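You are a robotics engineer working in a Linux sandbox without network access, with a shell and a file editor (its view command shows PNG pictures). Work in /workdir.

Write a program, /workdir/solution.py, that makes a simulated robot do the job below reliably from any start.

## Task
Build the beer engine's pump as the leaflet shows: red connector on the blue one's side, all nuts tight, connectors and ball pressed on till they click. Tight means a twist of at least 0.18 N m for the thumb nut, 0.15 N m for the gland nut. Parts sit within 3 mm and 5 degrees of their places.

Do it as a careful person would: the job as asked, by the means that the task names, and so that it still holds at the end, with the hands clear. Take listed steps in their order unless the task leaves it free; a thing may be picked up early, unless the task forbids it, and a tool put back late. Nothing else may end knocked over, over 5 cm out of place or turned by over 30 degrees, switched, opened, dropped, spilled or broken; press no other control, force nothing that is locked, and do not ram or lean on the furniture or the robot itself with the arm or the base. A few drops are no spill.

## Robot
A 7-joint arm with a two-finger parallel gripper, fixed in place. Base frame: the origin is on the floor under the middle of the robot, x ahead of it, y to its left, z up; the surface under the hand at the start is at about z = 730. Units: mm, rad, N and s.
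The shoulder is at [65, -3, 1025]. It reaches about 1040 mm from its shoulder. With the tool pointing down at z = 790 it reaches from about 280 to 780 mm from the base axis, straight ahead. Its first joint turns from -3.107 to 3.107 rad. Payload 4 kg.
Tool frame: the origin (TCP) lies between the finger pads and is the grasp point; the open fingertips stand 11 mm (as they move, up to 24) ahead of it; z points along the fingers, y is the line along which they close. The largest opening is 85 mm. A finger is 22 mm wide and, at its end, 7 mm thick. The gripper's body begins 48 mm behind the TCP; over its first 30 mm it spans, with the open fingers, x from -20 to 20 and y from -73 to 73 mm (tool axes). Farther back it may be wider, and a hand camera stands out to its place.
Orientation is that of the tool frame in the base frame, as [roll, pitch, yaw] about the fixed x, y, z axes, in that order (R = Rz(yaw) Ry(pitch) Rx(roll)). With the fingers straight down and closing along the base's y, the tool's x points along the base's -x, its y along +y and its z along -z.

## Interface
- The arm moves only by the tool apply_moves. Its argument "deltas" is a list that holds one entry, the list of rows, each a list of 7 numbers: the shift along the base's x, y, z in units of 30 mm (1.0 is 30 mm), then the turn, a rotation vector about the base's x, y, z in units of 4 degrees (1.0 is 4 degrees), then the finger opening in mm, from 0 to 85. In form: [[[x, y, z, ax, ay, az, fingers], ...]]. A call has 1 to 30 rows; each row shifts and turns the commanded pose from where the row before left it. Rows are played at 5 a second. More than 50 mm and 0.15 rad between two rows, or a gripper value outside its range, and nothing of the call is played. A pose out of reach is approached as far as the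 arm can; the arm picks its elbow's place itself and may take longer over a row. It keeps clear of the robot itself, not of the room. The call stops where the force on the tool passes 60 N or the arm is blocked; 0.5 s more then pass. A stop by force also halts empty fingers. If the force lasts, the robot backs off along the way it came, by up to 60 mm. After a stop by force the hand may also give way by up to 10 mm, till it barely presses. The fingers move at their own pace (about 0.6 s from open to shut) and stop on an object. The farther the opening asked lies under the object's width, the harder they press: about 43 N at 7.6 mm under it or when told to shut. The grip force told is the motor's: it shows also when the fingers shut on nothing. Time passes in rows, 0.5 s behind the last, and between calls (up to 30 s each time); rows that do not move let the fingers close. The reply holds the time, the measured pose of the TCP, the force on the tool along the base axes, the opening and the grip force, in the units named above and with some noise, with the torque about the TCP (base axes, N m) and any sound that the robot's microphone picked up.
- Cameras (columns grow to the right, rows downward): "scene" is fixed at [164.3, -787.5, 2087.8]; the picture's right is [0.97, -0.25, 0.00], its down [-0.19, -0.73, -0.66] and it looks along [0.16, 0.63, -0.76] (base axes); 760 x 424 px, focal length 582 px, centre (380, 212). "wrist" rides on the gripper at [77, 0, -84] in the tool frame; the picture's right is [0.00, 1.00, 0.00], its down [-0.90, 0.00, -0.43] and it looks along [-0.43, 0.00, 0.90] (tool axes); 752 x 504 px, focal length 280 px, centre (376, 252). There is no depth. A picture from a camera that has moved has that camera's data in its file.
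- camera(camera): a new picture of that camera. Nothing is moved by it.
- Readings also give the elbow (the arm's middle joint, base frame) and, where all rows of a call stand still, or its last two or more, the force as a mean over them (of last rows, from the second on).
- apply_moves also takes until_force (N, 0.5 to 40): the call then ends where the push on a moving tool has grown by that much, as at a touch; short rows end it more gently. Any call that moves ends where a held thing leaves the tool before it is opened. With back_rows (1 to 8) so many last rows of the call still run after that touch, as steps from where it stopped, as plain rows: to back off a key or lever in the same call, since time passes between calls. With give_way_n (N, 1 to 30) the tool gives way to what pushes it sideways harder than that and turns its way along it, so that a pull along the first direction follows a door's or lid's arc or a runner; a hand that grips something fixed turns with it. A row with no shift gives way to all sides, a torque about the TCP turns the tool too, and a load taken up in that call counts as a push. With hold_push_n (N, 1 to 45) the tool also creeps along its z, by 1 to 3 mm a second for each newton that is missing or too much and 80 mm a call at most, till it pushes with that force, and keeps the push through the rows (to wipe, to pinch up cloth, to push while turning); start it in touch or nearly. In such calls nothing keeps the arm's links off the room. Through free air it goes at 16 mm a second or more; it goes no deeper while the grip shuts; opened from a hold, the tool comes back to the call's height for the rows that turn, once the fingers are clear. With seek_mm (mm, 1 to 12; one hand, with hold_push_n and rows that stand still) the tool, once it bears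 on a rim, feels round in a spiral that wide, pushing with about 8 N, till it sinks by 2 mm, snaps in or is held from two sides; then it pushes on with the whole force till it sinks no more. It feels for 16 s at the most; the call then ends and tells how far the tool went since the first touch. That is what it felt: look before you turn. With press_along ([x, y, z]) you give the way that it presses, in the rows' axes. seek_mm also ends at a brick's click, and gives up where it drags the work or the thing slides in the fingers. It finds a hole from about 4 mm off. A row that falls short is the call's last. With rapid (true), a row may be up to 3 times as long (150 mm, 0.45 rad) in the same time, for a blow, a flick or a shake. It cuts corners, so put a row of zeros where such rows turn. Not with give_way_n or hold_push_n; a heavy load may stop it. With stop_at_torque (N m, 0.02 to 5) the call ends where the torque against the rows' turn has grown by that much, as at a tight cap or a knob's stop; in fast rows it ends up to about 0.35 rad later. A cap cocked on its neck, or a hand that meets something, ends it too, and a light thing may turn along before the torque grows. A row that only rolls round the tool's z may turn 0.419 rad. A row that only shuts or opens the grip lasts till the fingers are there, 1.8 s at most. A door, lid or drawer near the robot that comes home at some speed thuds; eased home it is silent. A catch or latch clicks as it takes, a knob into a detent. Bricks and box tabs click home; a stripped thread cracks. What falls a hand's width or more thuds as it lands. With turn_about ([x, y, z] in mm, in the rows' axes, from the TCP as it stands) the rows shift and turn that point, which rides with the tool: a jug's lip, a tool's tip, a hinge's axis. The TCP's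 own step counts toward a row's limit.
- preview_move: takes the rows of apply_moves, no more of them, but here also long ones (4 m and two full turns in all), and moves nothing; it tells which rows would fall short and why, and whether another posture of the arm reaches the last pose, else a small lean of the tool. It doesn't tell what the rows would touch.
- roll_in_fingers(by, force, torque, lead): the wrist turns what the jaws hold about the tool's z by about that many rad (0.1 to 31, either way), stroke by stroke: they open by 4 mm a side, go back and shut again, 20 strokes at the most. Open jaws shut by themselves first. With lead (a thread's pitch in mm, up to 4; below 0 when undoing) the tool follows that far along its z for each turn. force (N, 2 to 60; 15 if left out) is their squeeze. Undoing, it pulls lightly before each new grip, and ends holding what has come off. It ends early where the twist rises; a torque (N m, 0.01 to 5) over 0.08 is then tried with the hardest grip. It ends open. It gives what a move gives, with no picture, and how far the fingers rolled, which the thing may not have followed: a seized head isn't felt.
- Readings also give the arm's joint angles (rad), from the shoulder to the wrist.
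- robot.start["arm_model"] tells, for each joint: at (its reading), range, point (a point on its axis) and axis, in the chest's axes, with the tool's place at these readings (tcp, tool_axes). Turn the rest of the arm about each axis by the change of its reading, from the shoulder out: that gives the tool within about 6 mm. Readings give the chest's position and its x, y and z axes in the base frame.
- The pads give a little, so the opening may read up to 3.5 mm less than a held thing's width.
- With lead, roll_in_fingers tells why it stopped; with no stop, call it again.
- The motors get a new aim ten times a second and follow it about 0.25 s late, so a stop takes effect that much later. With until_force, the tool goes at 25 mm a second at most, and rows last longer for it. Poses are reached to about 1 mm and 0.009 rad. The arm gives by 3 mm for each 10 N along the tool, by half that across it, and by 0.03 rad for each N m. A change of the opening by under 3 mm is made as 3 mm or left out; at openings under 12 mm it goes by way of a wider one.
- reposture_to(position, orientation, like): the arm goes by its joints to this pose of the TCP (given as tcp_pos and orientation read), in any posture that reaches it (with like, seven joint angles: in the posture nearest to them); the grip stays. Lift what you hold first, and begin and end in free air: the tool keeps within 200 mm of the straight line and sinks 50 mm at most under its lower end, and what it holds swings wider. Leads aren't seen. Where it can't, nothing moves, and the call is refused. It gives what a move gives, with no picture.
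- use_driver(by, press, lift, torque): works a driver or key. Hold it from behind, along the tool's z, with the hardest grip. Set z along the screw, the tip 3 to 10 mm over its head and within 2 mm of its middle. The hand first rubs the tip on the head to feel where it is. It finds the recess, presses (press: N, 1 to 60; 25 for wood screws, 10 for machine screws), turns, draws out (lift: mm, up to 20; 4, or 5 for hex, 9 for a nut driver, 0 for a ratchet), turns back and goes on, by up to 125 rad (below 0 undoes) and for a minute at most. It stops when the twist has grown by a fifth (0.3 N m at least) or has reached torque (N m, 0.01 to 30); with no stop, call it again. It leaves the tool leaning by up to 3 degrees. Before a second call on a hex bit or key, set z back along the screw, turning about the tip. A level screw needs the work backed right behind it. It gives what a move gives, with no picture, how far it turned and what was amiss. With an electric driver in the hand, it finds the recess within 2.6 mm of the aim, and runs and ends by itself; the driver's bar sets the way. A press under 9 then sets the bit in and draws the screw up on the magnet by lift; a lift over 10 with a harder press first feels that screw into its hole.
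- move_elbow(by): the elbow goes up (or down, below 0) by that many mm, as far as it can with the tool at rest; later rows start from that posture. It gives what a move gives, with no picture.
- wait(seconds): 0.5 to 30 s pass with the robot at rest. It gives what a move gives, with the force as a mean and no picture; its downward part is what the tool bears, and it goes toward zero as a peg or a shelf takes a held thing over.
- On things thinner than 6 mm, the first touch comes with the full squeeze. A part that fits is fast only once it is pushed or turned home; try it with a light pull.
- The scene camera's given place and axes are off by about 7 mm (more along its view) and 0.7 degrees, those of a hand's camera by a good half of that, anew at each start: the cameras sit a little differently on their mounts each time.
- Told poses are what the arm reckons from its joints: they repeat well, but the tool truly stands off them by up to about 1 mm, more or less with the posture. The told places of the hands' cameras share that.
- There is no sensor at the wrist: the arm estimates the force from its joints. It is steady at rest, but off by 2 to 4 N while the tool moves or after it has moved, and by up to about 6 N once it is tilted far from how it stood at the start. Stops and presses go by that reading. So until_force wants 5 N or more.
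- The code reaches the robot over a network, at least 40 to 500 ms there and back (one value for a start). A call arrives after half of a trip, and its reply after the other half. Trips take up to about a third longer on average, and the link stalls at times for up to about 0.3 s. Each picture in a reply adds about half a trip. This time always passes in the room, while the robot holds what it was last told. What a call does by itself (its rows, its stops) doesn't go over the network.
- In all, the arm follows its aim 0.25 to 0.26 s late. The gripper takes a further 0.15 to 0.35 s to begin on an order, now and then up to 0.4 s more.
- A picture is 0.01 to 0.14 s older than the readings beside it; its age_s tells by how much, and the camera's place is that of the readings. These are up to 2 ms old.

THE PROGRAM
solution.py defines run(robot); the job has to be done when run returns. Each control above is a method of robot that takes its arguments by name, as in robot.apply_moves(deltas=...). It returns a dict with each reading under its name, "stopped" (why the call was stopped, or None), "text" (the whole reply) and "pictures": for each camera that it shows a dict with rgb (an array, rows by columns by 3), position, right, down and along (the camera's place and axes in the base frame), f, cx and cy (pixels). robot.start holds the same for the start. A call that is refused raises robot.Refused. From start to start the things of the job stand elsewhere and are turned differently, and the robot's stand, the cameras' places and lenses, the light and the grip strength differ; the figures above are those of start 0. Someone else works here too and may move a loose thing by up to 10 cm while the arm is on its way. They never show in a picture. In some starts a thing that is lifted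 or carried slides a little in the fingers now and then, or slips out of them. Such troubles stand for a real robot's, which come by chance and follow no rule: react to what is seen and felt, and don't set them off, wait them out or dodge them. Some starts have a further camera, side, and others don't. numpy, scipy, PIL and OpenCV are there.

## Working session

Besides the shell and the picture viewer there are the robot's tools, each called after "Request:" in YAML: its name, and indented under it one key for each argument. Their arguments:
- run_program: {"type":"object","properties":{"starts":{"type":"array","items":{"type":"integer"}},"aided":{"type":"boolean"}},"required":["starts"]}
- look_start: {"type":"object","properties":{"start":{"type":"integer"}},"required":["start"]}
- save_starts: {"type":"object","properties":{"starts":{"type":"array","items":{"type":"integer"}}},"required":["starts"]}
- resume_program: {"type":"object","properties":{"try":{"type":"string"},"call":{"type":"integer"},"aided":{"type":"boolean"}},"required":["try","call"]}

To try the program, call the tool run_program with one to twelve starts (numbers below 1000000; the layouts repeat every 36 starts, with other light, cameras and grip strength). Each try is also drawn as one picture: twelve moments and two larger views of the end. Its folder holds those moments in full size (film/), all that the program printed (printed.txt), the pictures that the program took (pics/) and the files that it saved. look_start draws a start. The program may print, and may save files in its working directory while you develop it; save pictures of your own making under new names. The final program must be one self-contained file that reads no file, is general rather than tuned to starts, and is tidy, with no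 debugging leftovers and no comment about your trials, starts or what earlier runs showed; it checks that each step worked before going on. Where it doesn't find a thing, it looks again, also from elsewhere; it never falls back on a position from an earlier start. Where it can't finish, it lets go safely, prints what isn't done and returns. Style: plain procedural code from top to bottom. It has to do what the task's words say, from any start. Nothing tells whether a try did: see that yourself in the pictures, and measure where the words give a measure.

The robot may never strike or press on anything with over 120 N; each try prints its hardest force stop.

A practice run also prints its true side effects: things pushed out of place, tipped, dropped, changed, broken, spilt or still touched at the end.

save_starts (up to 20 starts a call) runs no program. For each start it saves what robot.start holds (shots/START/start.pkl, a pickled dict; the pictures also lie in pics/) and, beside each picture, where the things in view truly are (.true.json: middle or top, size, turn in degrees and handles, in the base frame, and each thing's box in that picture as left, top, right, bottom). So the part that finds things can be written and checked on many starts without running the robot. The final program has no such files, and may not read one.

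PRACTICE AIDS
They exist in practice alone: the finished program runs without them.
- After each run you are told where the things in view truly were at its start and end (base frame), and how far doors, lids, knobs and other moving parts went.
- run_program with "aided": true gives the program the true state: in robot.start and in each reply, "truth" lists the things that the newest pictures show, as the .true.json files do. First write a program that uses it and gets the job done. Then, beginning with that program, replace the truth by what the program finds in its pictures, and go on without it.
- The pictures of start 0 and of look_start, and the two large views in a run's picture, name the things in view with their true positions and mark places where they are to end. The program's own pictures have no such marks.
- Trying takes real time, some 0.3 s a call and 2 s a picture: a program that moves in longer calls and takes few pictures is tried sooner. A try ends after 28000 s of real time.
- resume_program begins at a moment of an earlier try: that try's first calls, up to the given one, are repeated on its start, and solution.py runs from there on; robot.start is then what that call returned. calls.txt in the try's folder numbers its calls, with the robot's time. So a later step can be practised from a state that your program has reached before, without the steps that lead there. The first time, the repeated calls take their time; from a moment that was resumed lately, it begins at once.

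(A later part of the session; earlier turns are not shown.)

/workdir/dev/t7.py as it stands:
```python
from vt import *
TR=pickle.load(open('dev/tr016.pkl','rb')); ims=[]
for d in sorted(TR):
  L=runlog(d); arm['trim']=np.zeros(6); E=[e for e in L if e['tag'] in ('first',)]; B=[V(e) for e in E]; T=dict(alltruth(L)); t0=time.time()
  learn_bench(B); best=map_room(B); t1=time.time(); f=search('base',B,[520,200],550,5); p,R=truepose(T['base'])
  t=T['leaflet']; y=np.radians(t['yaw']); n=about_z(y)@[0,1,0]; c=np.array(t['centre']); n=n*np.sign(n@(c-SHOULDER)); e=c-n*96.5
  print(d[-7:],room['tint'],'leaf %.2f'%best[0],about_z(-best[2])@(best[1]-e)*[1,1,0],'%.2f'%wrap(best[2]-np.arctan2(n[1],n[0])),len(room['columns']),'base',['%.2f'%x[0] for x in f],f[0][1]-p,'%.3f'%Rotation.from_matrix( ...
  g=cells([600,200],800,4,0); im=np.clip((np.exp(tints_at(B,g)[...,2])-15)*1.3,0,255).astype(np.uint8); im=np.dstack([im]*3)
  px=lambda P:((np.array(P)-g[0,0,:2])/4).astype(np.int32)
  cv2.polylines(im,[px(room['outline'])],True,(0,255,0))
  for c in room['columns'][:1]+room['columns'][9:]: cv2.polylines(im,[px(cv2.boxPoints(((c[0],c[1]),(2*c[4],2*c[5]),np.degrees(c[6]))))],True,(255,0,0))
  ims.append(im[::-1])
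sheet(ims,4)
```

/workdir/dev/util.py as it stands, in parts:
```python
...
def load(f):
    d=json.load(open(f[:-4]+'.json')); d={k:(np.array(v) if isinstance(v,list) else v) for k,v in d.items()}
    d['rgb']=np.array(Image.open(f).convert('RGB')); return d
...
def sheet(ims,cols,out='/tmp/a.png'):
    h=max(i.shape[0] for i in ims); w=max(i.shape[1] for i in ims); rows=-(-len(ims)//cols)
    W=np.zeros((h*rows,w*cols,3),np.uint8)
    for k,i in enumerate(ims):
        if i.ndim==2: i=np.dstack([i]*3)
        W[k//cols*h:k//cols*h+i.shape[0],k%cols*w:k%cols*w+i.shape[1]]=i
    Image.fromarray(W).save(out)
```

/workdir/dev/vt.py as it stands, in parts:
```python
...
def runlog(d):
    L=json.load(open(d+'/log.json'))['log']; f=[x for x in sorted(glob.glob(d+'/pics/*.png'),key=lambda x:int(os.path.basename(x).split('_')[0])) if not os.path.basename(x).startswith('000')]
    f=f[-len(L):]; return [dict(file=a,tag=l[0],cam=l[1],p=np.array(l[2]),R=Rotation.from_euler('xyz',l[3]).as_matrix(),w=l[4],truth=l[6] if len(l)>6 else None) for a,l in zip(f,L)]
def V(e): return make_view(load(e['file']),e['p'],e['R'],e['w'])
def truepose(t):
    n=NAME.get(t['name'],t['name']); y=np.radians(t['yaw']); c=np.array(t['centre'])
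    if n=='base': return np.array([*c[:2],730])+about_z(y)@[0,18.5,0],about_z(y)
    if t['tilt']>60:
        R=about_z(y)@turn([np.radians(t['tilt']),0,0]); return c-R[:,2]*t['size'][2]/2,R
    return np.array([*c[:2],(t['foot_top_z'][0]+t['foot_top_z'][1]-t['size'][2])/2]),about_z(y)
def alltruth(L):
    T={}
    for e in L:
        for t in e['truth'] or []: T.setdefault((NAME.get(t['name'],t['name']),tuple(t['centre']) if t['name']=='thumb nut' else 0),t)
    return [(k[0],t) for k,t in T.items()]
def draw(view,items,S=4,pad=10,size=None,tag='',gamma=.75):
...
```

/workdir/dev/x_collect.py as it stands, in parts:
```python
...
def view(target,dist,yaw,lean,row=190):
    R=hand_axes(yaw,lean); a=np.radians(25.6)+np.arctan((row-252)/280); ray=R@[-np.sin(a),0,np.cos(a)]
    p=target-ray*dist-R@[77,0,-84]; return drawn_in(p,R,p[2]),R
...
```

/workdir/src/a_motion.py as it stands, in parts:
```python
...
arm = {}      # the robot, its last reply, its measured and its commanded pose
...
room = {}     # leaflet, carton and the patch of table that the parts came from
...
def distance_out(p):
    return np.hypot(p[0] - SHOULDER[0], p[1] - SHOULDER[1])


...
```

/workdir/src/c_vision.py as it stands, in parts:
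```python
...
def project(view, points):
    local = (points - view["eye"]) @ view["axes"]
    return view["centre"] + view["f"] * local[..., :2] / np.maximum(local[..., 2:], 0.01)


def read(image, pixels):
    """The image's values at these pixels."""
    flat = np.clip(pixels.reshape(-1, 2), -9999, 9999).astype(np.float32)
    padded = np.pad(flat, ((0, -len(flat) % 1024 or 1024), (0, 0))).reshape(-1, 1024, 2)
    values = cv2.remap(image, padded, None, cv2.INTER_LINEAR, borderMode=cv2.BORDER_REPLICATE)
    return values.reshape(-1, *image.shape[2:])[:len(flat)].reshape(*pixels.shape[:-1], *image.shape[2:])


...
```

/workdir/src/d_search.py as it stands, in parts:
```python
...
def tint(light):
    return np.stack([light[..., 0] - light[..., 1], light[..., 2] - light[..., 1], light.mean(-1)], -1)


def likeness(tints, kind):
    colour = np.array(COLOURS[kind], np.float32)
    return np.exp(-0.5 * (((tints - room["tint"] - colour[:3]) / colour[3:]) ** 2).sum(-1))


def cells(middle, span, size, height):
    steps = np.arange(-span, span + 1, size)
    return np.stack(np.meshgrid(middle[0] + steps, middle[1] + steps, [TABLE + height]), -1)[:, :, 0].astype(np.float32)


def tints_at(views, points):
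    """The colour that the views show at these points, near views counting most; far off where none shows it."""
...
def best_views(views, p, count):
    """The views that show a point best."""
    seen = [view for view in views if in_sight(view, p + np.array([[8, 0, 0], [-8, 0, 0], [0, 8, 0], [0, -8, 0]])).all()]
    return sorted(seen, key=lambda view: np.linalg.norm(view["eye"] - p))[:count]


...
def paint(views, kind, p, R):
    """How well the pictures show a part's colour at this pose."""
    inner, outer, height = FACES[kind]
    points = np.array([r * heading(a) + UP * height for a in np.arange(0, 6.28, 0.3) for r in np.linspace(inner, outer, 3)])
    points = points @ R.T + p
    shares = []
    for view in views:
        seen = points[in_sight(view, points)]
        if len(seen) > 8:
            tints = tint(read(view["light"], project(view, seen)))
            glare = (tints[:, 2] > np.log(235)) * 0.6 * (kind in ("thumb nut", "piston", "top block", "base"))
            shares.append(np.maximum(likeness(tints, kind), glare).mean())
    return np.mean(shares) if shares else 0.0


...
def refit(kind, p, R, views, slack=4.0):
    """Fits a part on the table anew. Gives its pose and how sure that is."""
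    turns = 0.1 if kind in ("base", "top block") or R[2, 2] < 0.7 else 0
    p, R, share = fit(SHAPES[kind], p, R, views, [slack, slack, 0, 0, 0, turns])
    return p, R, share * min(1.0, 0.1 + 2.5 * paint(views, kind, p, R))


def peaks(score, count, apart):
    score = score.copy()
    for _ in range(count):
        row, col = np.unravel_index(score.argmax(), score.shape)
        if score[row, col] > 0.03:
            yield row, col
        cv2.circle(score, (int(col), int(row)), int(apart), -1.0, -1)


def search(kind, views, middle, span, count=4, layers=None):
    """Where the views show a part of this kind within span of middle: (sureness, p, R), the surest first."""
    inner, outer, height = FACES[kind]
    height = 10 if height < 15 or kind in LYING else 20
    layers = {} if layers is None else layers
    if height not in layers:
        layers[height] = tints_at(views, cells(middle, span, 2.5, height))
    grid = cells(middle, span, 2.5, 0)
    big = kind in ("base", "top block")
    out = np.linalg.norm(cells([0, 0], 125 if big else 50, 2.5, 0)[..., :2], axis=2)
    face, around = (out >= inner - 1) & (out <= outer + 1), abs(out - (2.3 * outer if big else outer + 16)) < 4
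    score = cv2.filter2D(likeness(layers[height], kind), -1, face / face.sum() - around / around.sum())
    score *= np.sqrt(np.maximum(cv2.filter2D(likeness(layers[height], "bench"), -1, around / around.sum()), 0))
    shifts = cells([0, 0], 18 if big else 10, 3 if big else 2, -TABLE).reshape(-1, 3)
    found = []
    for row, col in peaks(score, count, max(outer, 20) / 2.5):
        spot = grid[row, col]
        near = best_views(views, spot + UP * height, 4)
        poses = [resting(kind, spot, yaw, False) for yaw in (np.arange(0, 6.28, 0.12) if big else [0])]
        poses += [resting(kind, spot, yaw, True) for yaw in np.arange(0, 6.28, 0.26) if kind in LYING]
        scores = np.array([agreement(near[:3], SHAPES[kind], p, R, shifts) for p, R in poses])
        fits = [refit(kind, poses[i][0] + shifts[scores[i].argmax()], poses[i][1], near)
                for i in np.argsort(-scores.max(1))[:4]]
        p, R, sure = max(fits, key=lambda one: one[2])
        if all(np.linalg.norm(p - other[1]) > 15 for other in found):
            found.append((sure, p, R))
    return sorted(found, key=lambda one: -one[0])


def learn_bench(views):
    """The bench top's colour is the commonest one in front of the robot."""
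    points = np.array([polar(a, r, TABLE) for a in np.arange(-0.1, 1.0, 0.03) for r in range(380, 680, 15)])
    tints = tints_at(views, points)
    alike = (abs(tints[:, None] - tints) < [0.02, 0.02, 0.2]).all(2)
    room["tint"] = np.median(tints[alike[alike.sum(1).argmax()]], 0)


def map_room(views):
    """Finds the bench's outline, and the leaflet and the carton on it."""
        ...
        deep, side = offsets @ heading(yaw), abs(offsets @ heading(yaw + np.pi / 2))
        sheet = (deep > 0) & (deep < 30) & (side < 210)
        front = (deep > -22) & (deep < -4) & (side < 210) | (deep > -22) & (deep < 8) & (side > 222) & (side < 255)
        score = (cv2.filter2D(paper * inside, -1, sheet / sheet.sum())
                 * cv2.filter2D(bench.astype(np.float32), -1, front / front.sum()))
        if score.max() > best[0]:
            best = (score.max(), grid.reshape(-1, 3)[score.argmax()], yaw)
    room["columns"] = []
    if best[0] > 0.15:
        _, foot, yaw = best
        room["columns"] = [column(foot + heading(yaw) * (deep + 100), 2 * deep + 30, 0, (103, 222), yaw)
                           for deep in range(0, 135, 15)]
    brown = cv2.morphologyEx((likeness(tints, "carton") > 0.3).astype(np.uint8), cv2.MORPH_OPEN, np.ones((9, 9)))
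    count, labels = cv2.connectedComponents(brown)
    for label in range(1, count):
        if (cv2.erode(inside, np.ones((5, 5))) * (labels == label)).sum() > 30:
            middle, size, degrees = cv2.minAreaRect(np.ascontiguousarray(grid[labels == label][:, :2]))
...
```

View /tmp/a.png

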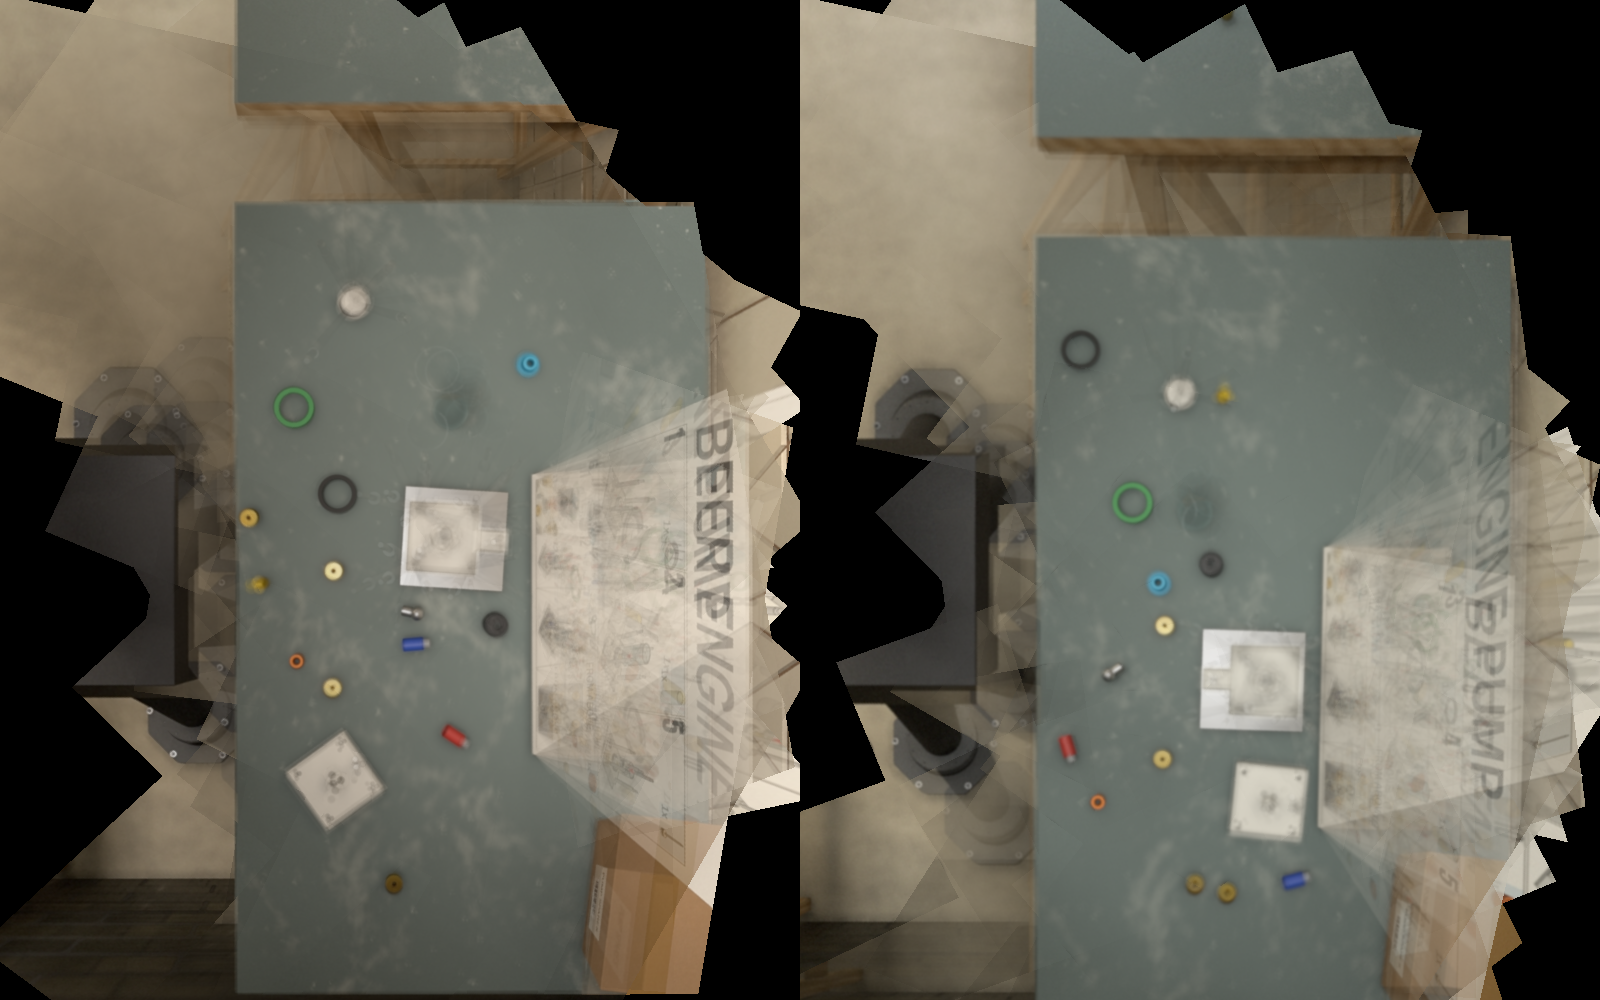

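```bash
cd /workdir && sed -i "s/t=T\['leaflet'\];/t=T.get('leaflet',T['base']);/" dev/t7.py && python dev/t7.py
```

```text
start38 [-0.08 -0.08  4.86] leaf 0.87 [10.21  1.2  -0.  ] 0.01 9 base ['0.54', '0.29', '0.23', '0.20', '0.17'] [2.08 2.32 0.  ] 0.014 1.1 7.9
start40 [-0.1  -0.05  4.84] leaf 0.76 [257.45 -37.95  -0.  ] 0.01 9 base ['0.72', '0.37', '0.26', '0.22', '0.20'] [4.12 3.09 0.  ] 0.003 1.1 7.7
start41 [-0.02 -0.11  5.05] leaf 0.26 [  27.99 -120.57   -0.  ] 0.06 9 base ['0.61', '0.29', '0.25', '0.20'] [0.28 1.7  0.  ] 0.005 1.1 7.1
start45 [-0.04 -0.12  4.53] leaf 0.83 [406.23  12.19  -0.  ] -0.23 9 base ['0.80', '0.36', '0.34', '0.30', '0.28'] [-0.78  4.54  0.  ] 0.009 1.0 5.5
start47 [-0.1  -0.05  4.79] leaf 0.87 [ 403.63 -141.16   -0.  ] 0.07 9 base ['0.72', '0.31', '0.30', '0.30', '0.27'] [-0.39 -0.59  0.  ] 0.001 1.0 7.6
start52 [-0.06 -0.08  4.65] leaf 0.66 [301.83  91.23  -0.  ] -1.46 9 base ['0.53', '0.29', '0.28', '0.27', '0.25'] [-1.14  1.29  0.  ] 0.012 1.0 7.8
start58 [-0.04 -0.09  4.66] leaf 0.83 [ 210.26 -121.73   -0.  ] 0.07 10 base ['0.73', '0.33', '0.31', '0.29'] [-4.48 -0.63  0.  ] 0.007 1.0 7.5
start60 [-0.08 -0.07  4.69] leaf 0.74 [198.63  -7.4   -0.  ] 0.01 9 base ['0.54', '0.31', '0.29', '0.26', '0.21'] [-2.73  2.81  0.  ] 0.001 1.0 5.8
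start61 [-0.08 -0.07  4.82] leaf 0.66 [174.96 100.56  -0.  ] -1.39 9 base ['0.45', '0.28', '0.23', '0.18', '0.16'] [5.54 6.05 0.  ] 0.005 1.0 7.2
start65 [-0.06 -0.08  4.73] leaf 0.85 [ 249.33 -107.84   -0.  ] 0.17 10 base ['0.67', '0.29', '0.26', '0.26', '0.23'] [-2.29  3.28  0.  ] 0.001 1.0 8.5
start67 [-0.05 -0.09  4.81] leaf 0.84 [309.65  -1.94  -0.  ] 0.09 9 base ['0.78', '0.35', '0.27', '0.25', '0.23'] [-1.75  3.63  0.  ] 0.002 1.0 7.7
start71 [ 0.01 -0.15  4.79] leaf 0.85 [ 125.02 -204.13   -0.  ] 1.51 10 base ['0.82', '0.31', '0.30', '0.30', '0.18'] [0.96 0.17 0.  ] 0.006 1.0 7.1
```

View /tmp/a.png

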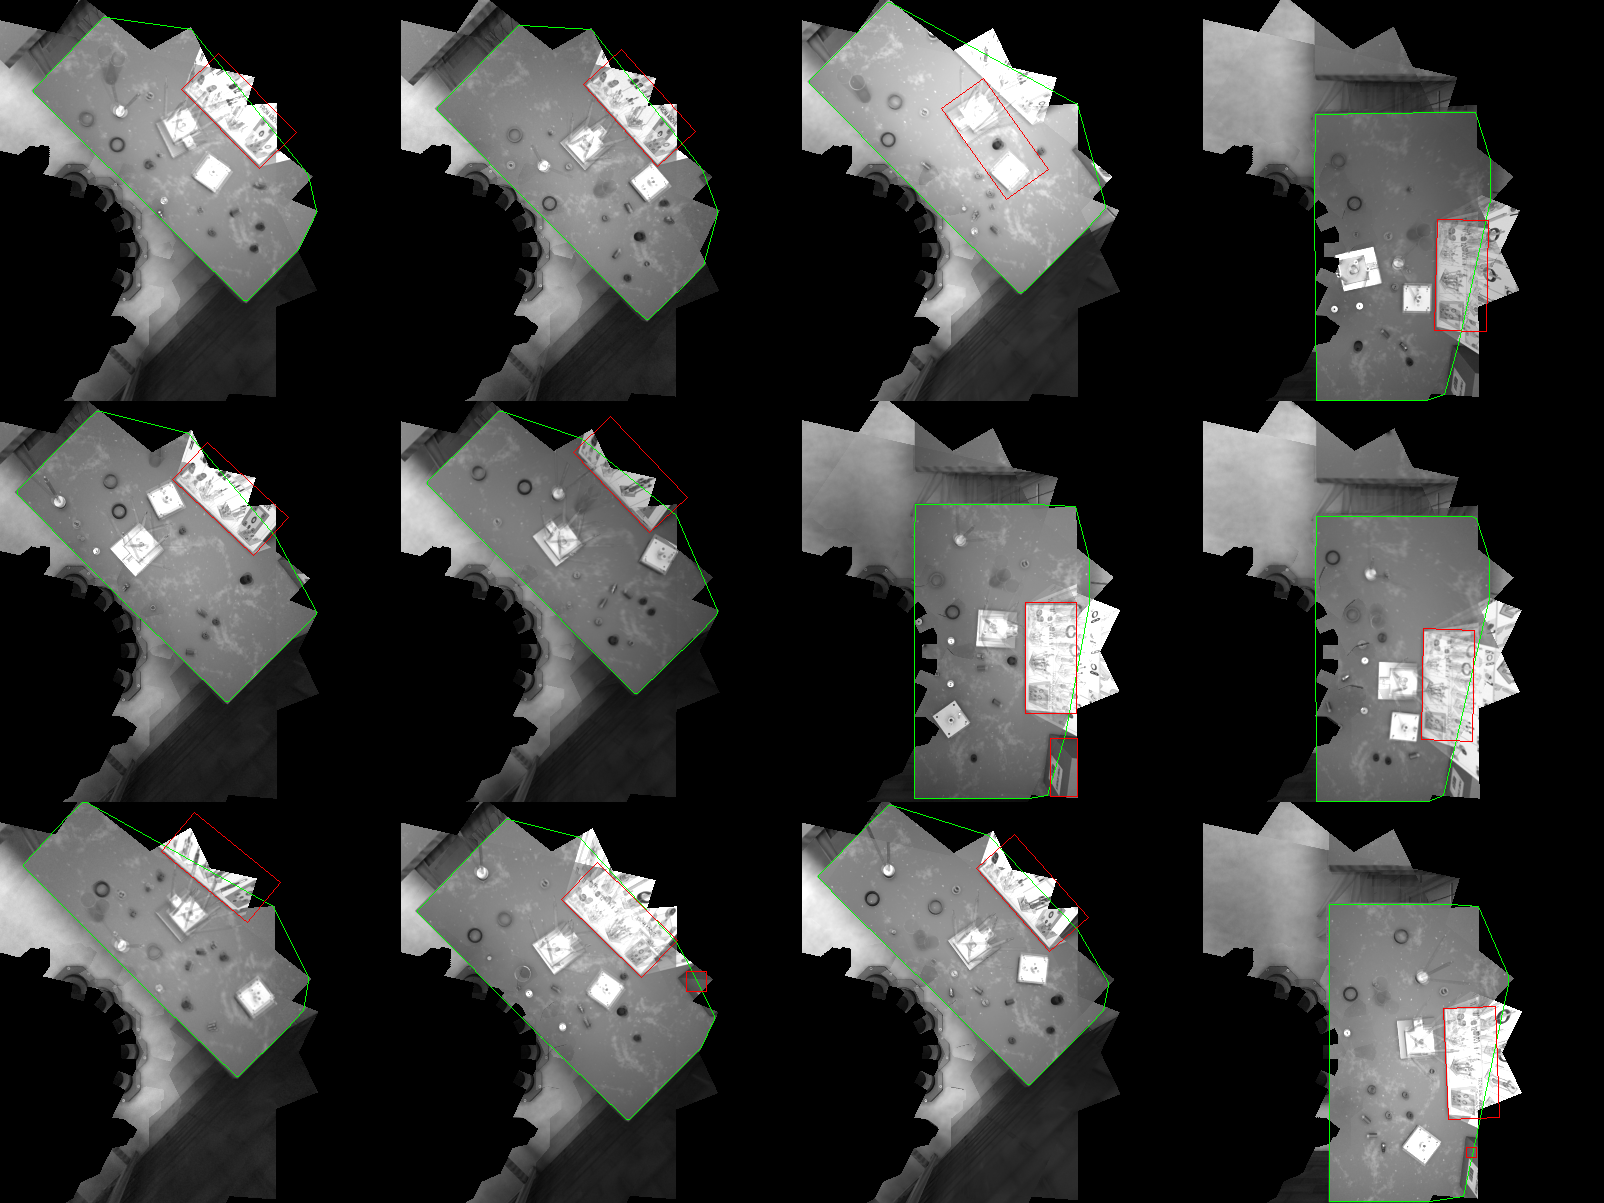

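```bash
cd /workdir && python - <<'E'
s=open('/workdir/src/d_search.py').read()
s=s.replace('''    colour = np.array(COLOURS[kind], np.float32)
    return np.exp(-0.5 * (((tints - room["tint"] - colour[:3]) / colour[3:]) ** 2).sum(-1))
''','''    colour = np.array(COLOURS[kind], np.float32)
    alike = np.exp(-0.5 * (((tints - room["tint"] - colour[:3]) / colour[3:]) ** 2).sum(-1))
    glaring = kind in ("paper", "base", "piston", "top block", "thumb nut")
    return np.maximum(alike, np.float32(0.7 * glaring) * (tints[..., 2] > np.log(240)))
''')
s=s.replace('''            tints = tint(read(view["light"], project(view, seen)))
            glare = (tints[:, 2] > np.log(235)) * 0.6 * (kind in ("thumb nut", "piston", "top block", "base"))
            shares.append(np.maximum(likeness(tints, kind), glare).mean())
''','''            shares.append(likeness(tint(read(view["light"], project(view, seen))), kind).mean())
''')
s=s.replace('''    shifts = cells([0, 0], 18''','''    if "outline" in room:
        corners = ((room["outline"] - grid[0, 0, :2]) / 2.5).astype(np.int32)
        score *= cv2.fillConvexPoly(np.zeros(score.shape, np.uint8), corners, 1)
    shifts = cells([0, 0], 18''')
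s=s.replace('''    score = score.copy()
    for _ in range(count):
        row, col = np.unravel_index(score.argmax(), score.shape)
        if score[row, col] > 0.03:''','''    score, least = score.copy(), max(0.02, 0.25 * score.max())
    for _ in range(count):
        row, col = np.unravel_index(score.argmax(), score.shape)
        if score[row, col] > least:''')
s=s.replace("if best[0] > 0.15:","if best[0] > 0.35:")
open('/workdir/src/d_search.py','w').write(s)
E
cat > dev/t8.py <<'E'
from vt import *
TR=pickle.load(open('dev/tr016.pkl','rb')); ims=[]
for d in sorted(TR)[int(sys.argv[1])::2]:
  L=runlog(d); arm['trim']=TR[d]; E=[e for e in L if e['tag'] in ('first','base')]+[e for e in L if e['tag']=='survey'][-5:]; B=[V(e) for e in E]; T=alltruth(E); t0=time.time()
  room.clear(); learn_bench(B); best=map_room(B); layers={}; out=[]
  for k in list(SHAPES)[1:]:
    f=search(k,B,[520,200],700,8 if k=='thumb nut' else 4,layers); tr=[truepose(t) for n,t in T if n==k]; o=''
    for s,p,R in f[:len(tr)+1]:
        e=min([np.linalg.norm(p-q)+(10*np.linalg.norm(R[:,2]-Q[:,2]) if k!='top block' else 10*np.linalg.norm(R-Q)) for q,Q in tr] or [99]); o+=' %.0f%s'%(100*s,'' if e<4 else '(%.0f)'%e if e<40 else 'x')
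    out.append(k[:1]+k.split()[-1][:3]+o)
  print(d[-2:],len(B),'leaf %.2f'%best[0],len(room['columns']),'%.0fs'%(time.time()-t0),'|'.join(out),flush=True)
E
export OMP_NUM_THREADS=1 OPENBLAS_NUM_THREADS=1; python dev/t8.py 0 > /tmp/o0 & python dev/t8.py 1 > /tmp/o1; wait; cat /tmp/o0 /tmp/o1
```

```text
38 15 leaf 0.79 9 6s fval 85|bsea 87 7x|bbar 55 24(17)|ppis 78 23x|fval 83|tsea 83|tblo 80 50x|tnut 80 75 72 71 36x|gsea 87|gnut 79|bbal 76 53x|bcon 72|rcon 72
41 15 leaf 0.67 10 6s fval 74 38x|bsea 91 14x|bbar 66 24x|ppis 84 29x|fval 84|tsea 90|tblo 79 44x|tnut 85 84 83 80 44x|gsea 88|gnut 81|bbal 77 47x|bcon 81|rcon 77
47 15 leaf 0.85 9 6s fval 82 33x|bsea 91 10x|bbar 62(4) 26x|ppis 78 31x|fval 81|tsea 84|tblo 85 56x|tnut 86 85 85 84 22x|gsea 88|gnut 87 22x|bbal 83 47x|bcon 81|rcon 85x
58 17 leaf 0.84 9 7s fval 91 24x|bsea 91|bbar 67|ppis 87 31x|fval 86|tsea 90|tblo 90 56x|tnut 89 88 85 81 16x|gsea 91|gnut 79|bbal 75 50x|bcon 85|rcon 81x
61 15 leaf 0.81 10 7s fval 83 25x|bsea 78 11x|bbar 43|ppis 68 26x|fval 76|tsea 82|tblo 78 47x|tnut 80 79 76 72 30x|gsea 86|gnut 74|bbal 41x 35x|bcon 75|rcon 73x
67 17 leaf 0.81 9 6s fval 87|bsea 75 12x|bbar 70 17x|ppis 84 25x|fval 77|tsea 87|tblo 78 59x|tnut 86 71 68 27x 20x|gsea 94|gnut 73 18x|bbal 80 50x|bcon 84|rcon 77x
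40 17 leaf 0.75 9 6s fval 79|bsea 90 12x|bbar 55|ppis 85 22x|fval 76|tsea 83|tblo 71 55x|tnut 80 75 70 23x|gsea 79|gnut 79|bbal 68 38x|bcon 72|rcon 72x
45 17 leaf 0.77 9 7s fval 81 38x|bsea 92 18x|bbar 61 31(18)|ppis 82 22x|fval 86|tsea 86|tblo 83 55x|tnut 88 88 85 80 18x|gsea 93|gnut 80|bbal 81 41x|bcon 82|rcon 76
52 15 leaf 0.74 9 6s fval 65|bsea 86 5x|bbar 47(5) 26(24)|ppis 78 33x|fval 73|tsea 84|tblo 73(5) 56x|tnut 84 72 69(5) 62 19x|gsea 72|gnut 72 21x|bbal 69(4) 44x|bcon 73(4)|rcon 64
60 17 leaf 0.75 9 7s fval 79 24x|bsea 84|bbar 52 15(17)|ppis 79 23x|fval 78|tsea 83|tblo 79 52x|tnut 83 78 76 73 24x|gsea 85|gnut 75|bbal 66 39x|bcon 66|rcon 76x
65 15 leaf 0.86 10 6s fval 82|bsea 91 9x|bbar 39 23(18)|ppis 85 28x|fval 85|tsea 90|tblo 84 55x|tnut 88 85 82 81 21x|gsea 92|gnut 83|bbal 72 50x|bcon 81|rcon 84x
71 17 leaf 0.81 9 6s fval 81 24x|bsea 91|bbar 70|ppis 83 34x|fval 86|tsea 92|tblo 87 57x|tnut 89 88 86 84 19x|gsea 94|gnut 84|bbal 84 45x|bcon 85|rcon 88x
```

```bash
cd /workdir && cat > dev/t9.py <<'E'
from vt import *
TR=pickle.load(open('dev/tr016.pkl','rb')); ims=[]
for st,k in (('61','ball'),('67','thumb nut'),('40','thumb nut')):
  d='runs/016_start'+st; L=runlog(d); arm['trim']=TR[d]; E=[e for e in L if e['tag'] in ('first','base')]+[e for e in L if e['tag']=='survey'][-5:]; B=[V(e) for e in E]; T=alltruth(E)
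  room.clear(); learn_bench(B); best=map_room(B); f=search(k,B,[520,200],700,8); print([(round(x[0],2),x[1]) for x in f])
  for n,t in T:
    if n==k:
      p,R=truepose(t); near=best_views(B,p,4); c=np.array(t['centre'],np.float32); r=refit(k,p,R,near); print(st,p,distance_out(p),len(near),r[2],paint(near,k,r[0],r[1]),tints_at(B,c[None]+[[0,0,0],[8,0,0],[0,8,0]])-room['tint'])
      if min(np.linalg.norm(p-x[1]) for x in f)>4: ims+=[draw(v,[(SHAPES[k],r[0],r[1])],size=200,pad=20) for v in near]
sheet(ims,4)
E
python dev/t9.py
```

```text
[(0.43, array([532.79, 188.73, 730.  ])), (0.41, array([657.96, 111.77, 737.61])), (0.41, array([822.82, 287.12, 737.61])), (0.38, array([751.86, 200.39, 737.61])), (np.float32(0.35), array([297.52, 408.  , 737.61])), (0.32, array([799.73, 128.5 , 737.61])), (0.29, array([522.76, 652.56, 737.61]))]
61 [623.01  96.31 737.28] 571.1888497677311 4 0.6078996838684741 0.50465226 [[ 0.11 -0.    0.01]
 [ 0.1   0.01 -0.06]
 [ 0.08 -0.05 -0.28]]
[(0.86, array([531.42, 195.05, 730.  ])), (0.71, array([634.17,  45.66, 730.  ])), (0.68, array([788.26,  84.84, 730.  ])), (np.float32(0.27), array([413.57, 450.67, 730.  ])), (np.float32(0.2), array([167.14, 480.15, 730.  ]))]
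67 [635.  46. 730.] 576.8370653832848 4 0.7085655319051287 0.6484179 [[ 0.26 -0.65 -0.36]
 [ 0.25 -0.61 -0.19]
 [ 0.21 -0.62 -0.11]]
67 [407. 312. 730.] 466.64011829245885 4 0.9011063210437329 0.6195433 [[ 0.21 -0.44  0.1 ]
 [ 0.13 -0.28  0.56]
 [ 0.12 -0.28  0.49]]
67 [530. 195. 730.] 508.84673527497455 4 0.8555309109127934 0.56854415 [[ 0.29 -0.69 -0.37]
 [ 0.28 -0.68 -0.27]
 [ 0.25 -0.68 -0.33]]
67 [787.  84. 730.] 731.8367304255779 4 0.6661796895887433 0.5688697 [[ 0.42 -0.67 -1.09]
 [ 0.32 -0.72 -0.34]
 [ 0.23 -0.7  -0.22]]
[(0.8, array([609.08, 128.66, 730.  ])), (0.75, array([ 694.69, -106.57,  730.  ])), (0.7, array([836.52, 187.57, 730.  ])), (np.float32(0.23), array([391.27, 468.32, 730.  ]))]
40 [ 694. -106.  730.] 642.800124455495 4 0.7601855169711981 0.6819264 [[ 0.32 -0.71 -0.48]
 [ 0.32 -0.71 -0.45]
 [ 0.28 -0.66 -0.39]]
40 [609. 130. 730.] 564.1817083174533 4 0.8027131836319341 0.82084286 [[ 0.27 -0.6  -0.07]
 [ 0.29 -0.65 -0.09]
 [ 0.22 -0.59 -0.17]]
40 [463. 332. 730.] 522.1427008012273 4 0.9013258716736133 0.49107635 [[ 0.2  -0.38  0.13]
 [ 0.14 -0.2   0.63]
 [ 0.14 -0.23  0.59]]
40 [836. 187. 730.] 798.2136305526234 4 0.6985929455995298 0.62532187 [[ 0.35 -0.74 -0.72]
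 [ 0.37 -0.71 -0.6 ]
 [ 0.34 -0.75 -0.47]]
```

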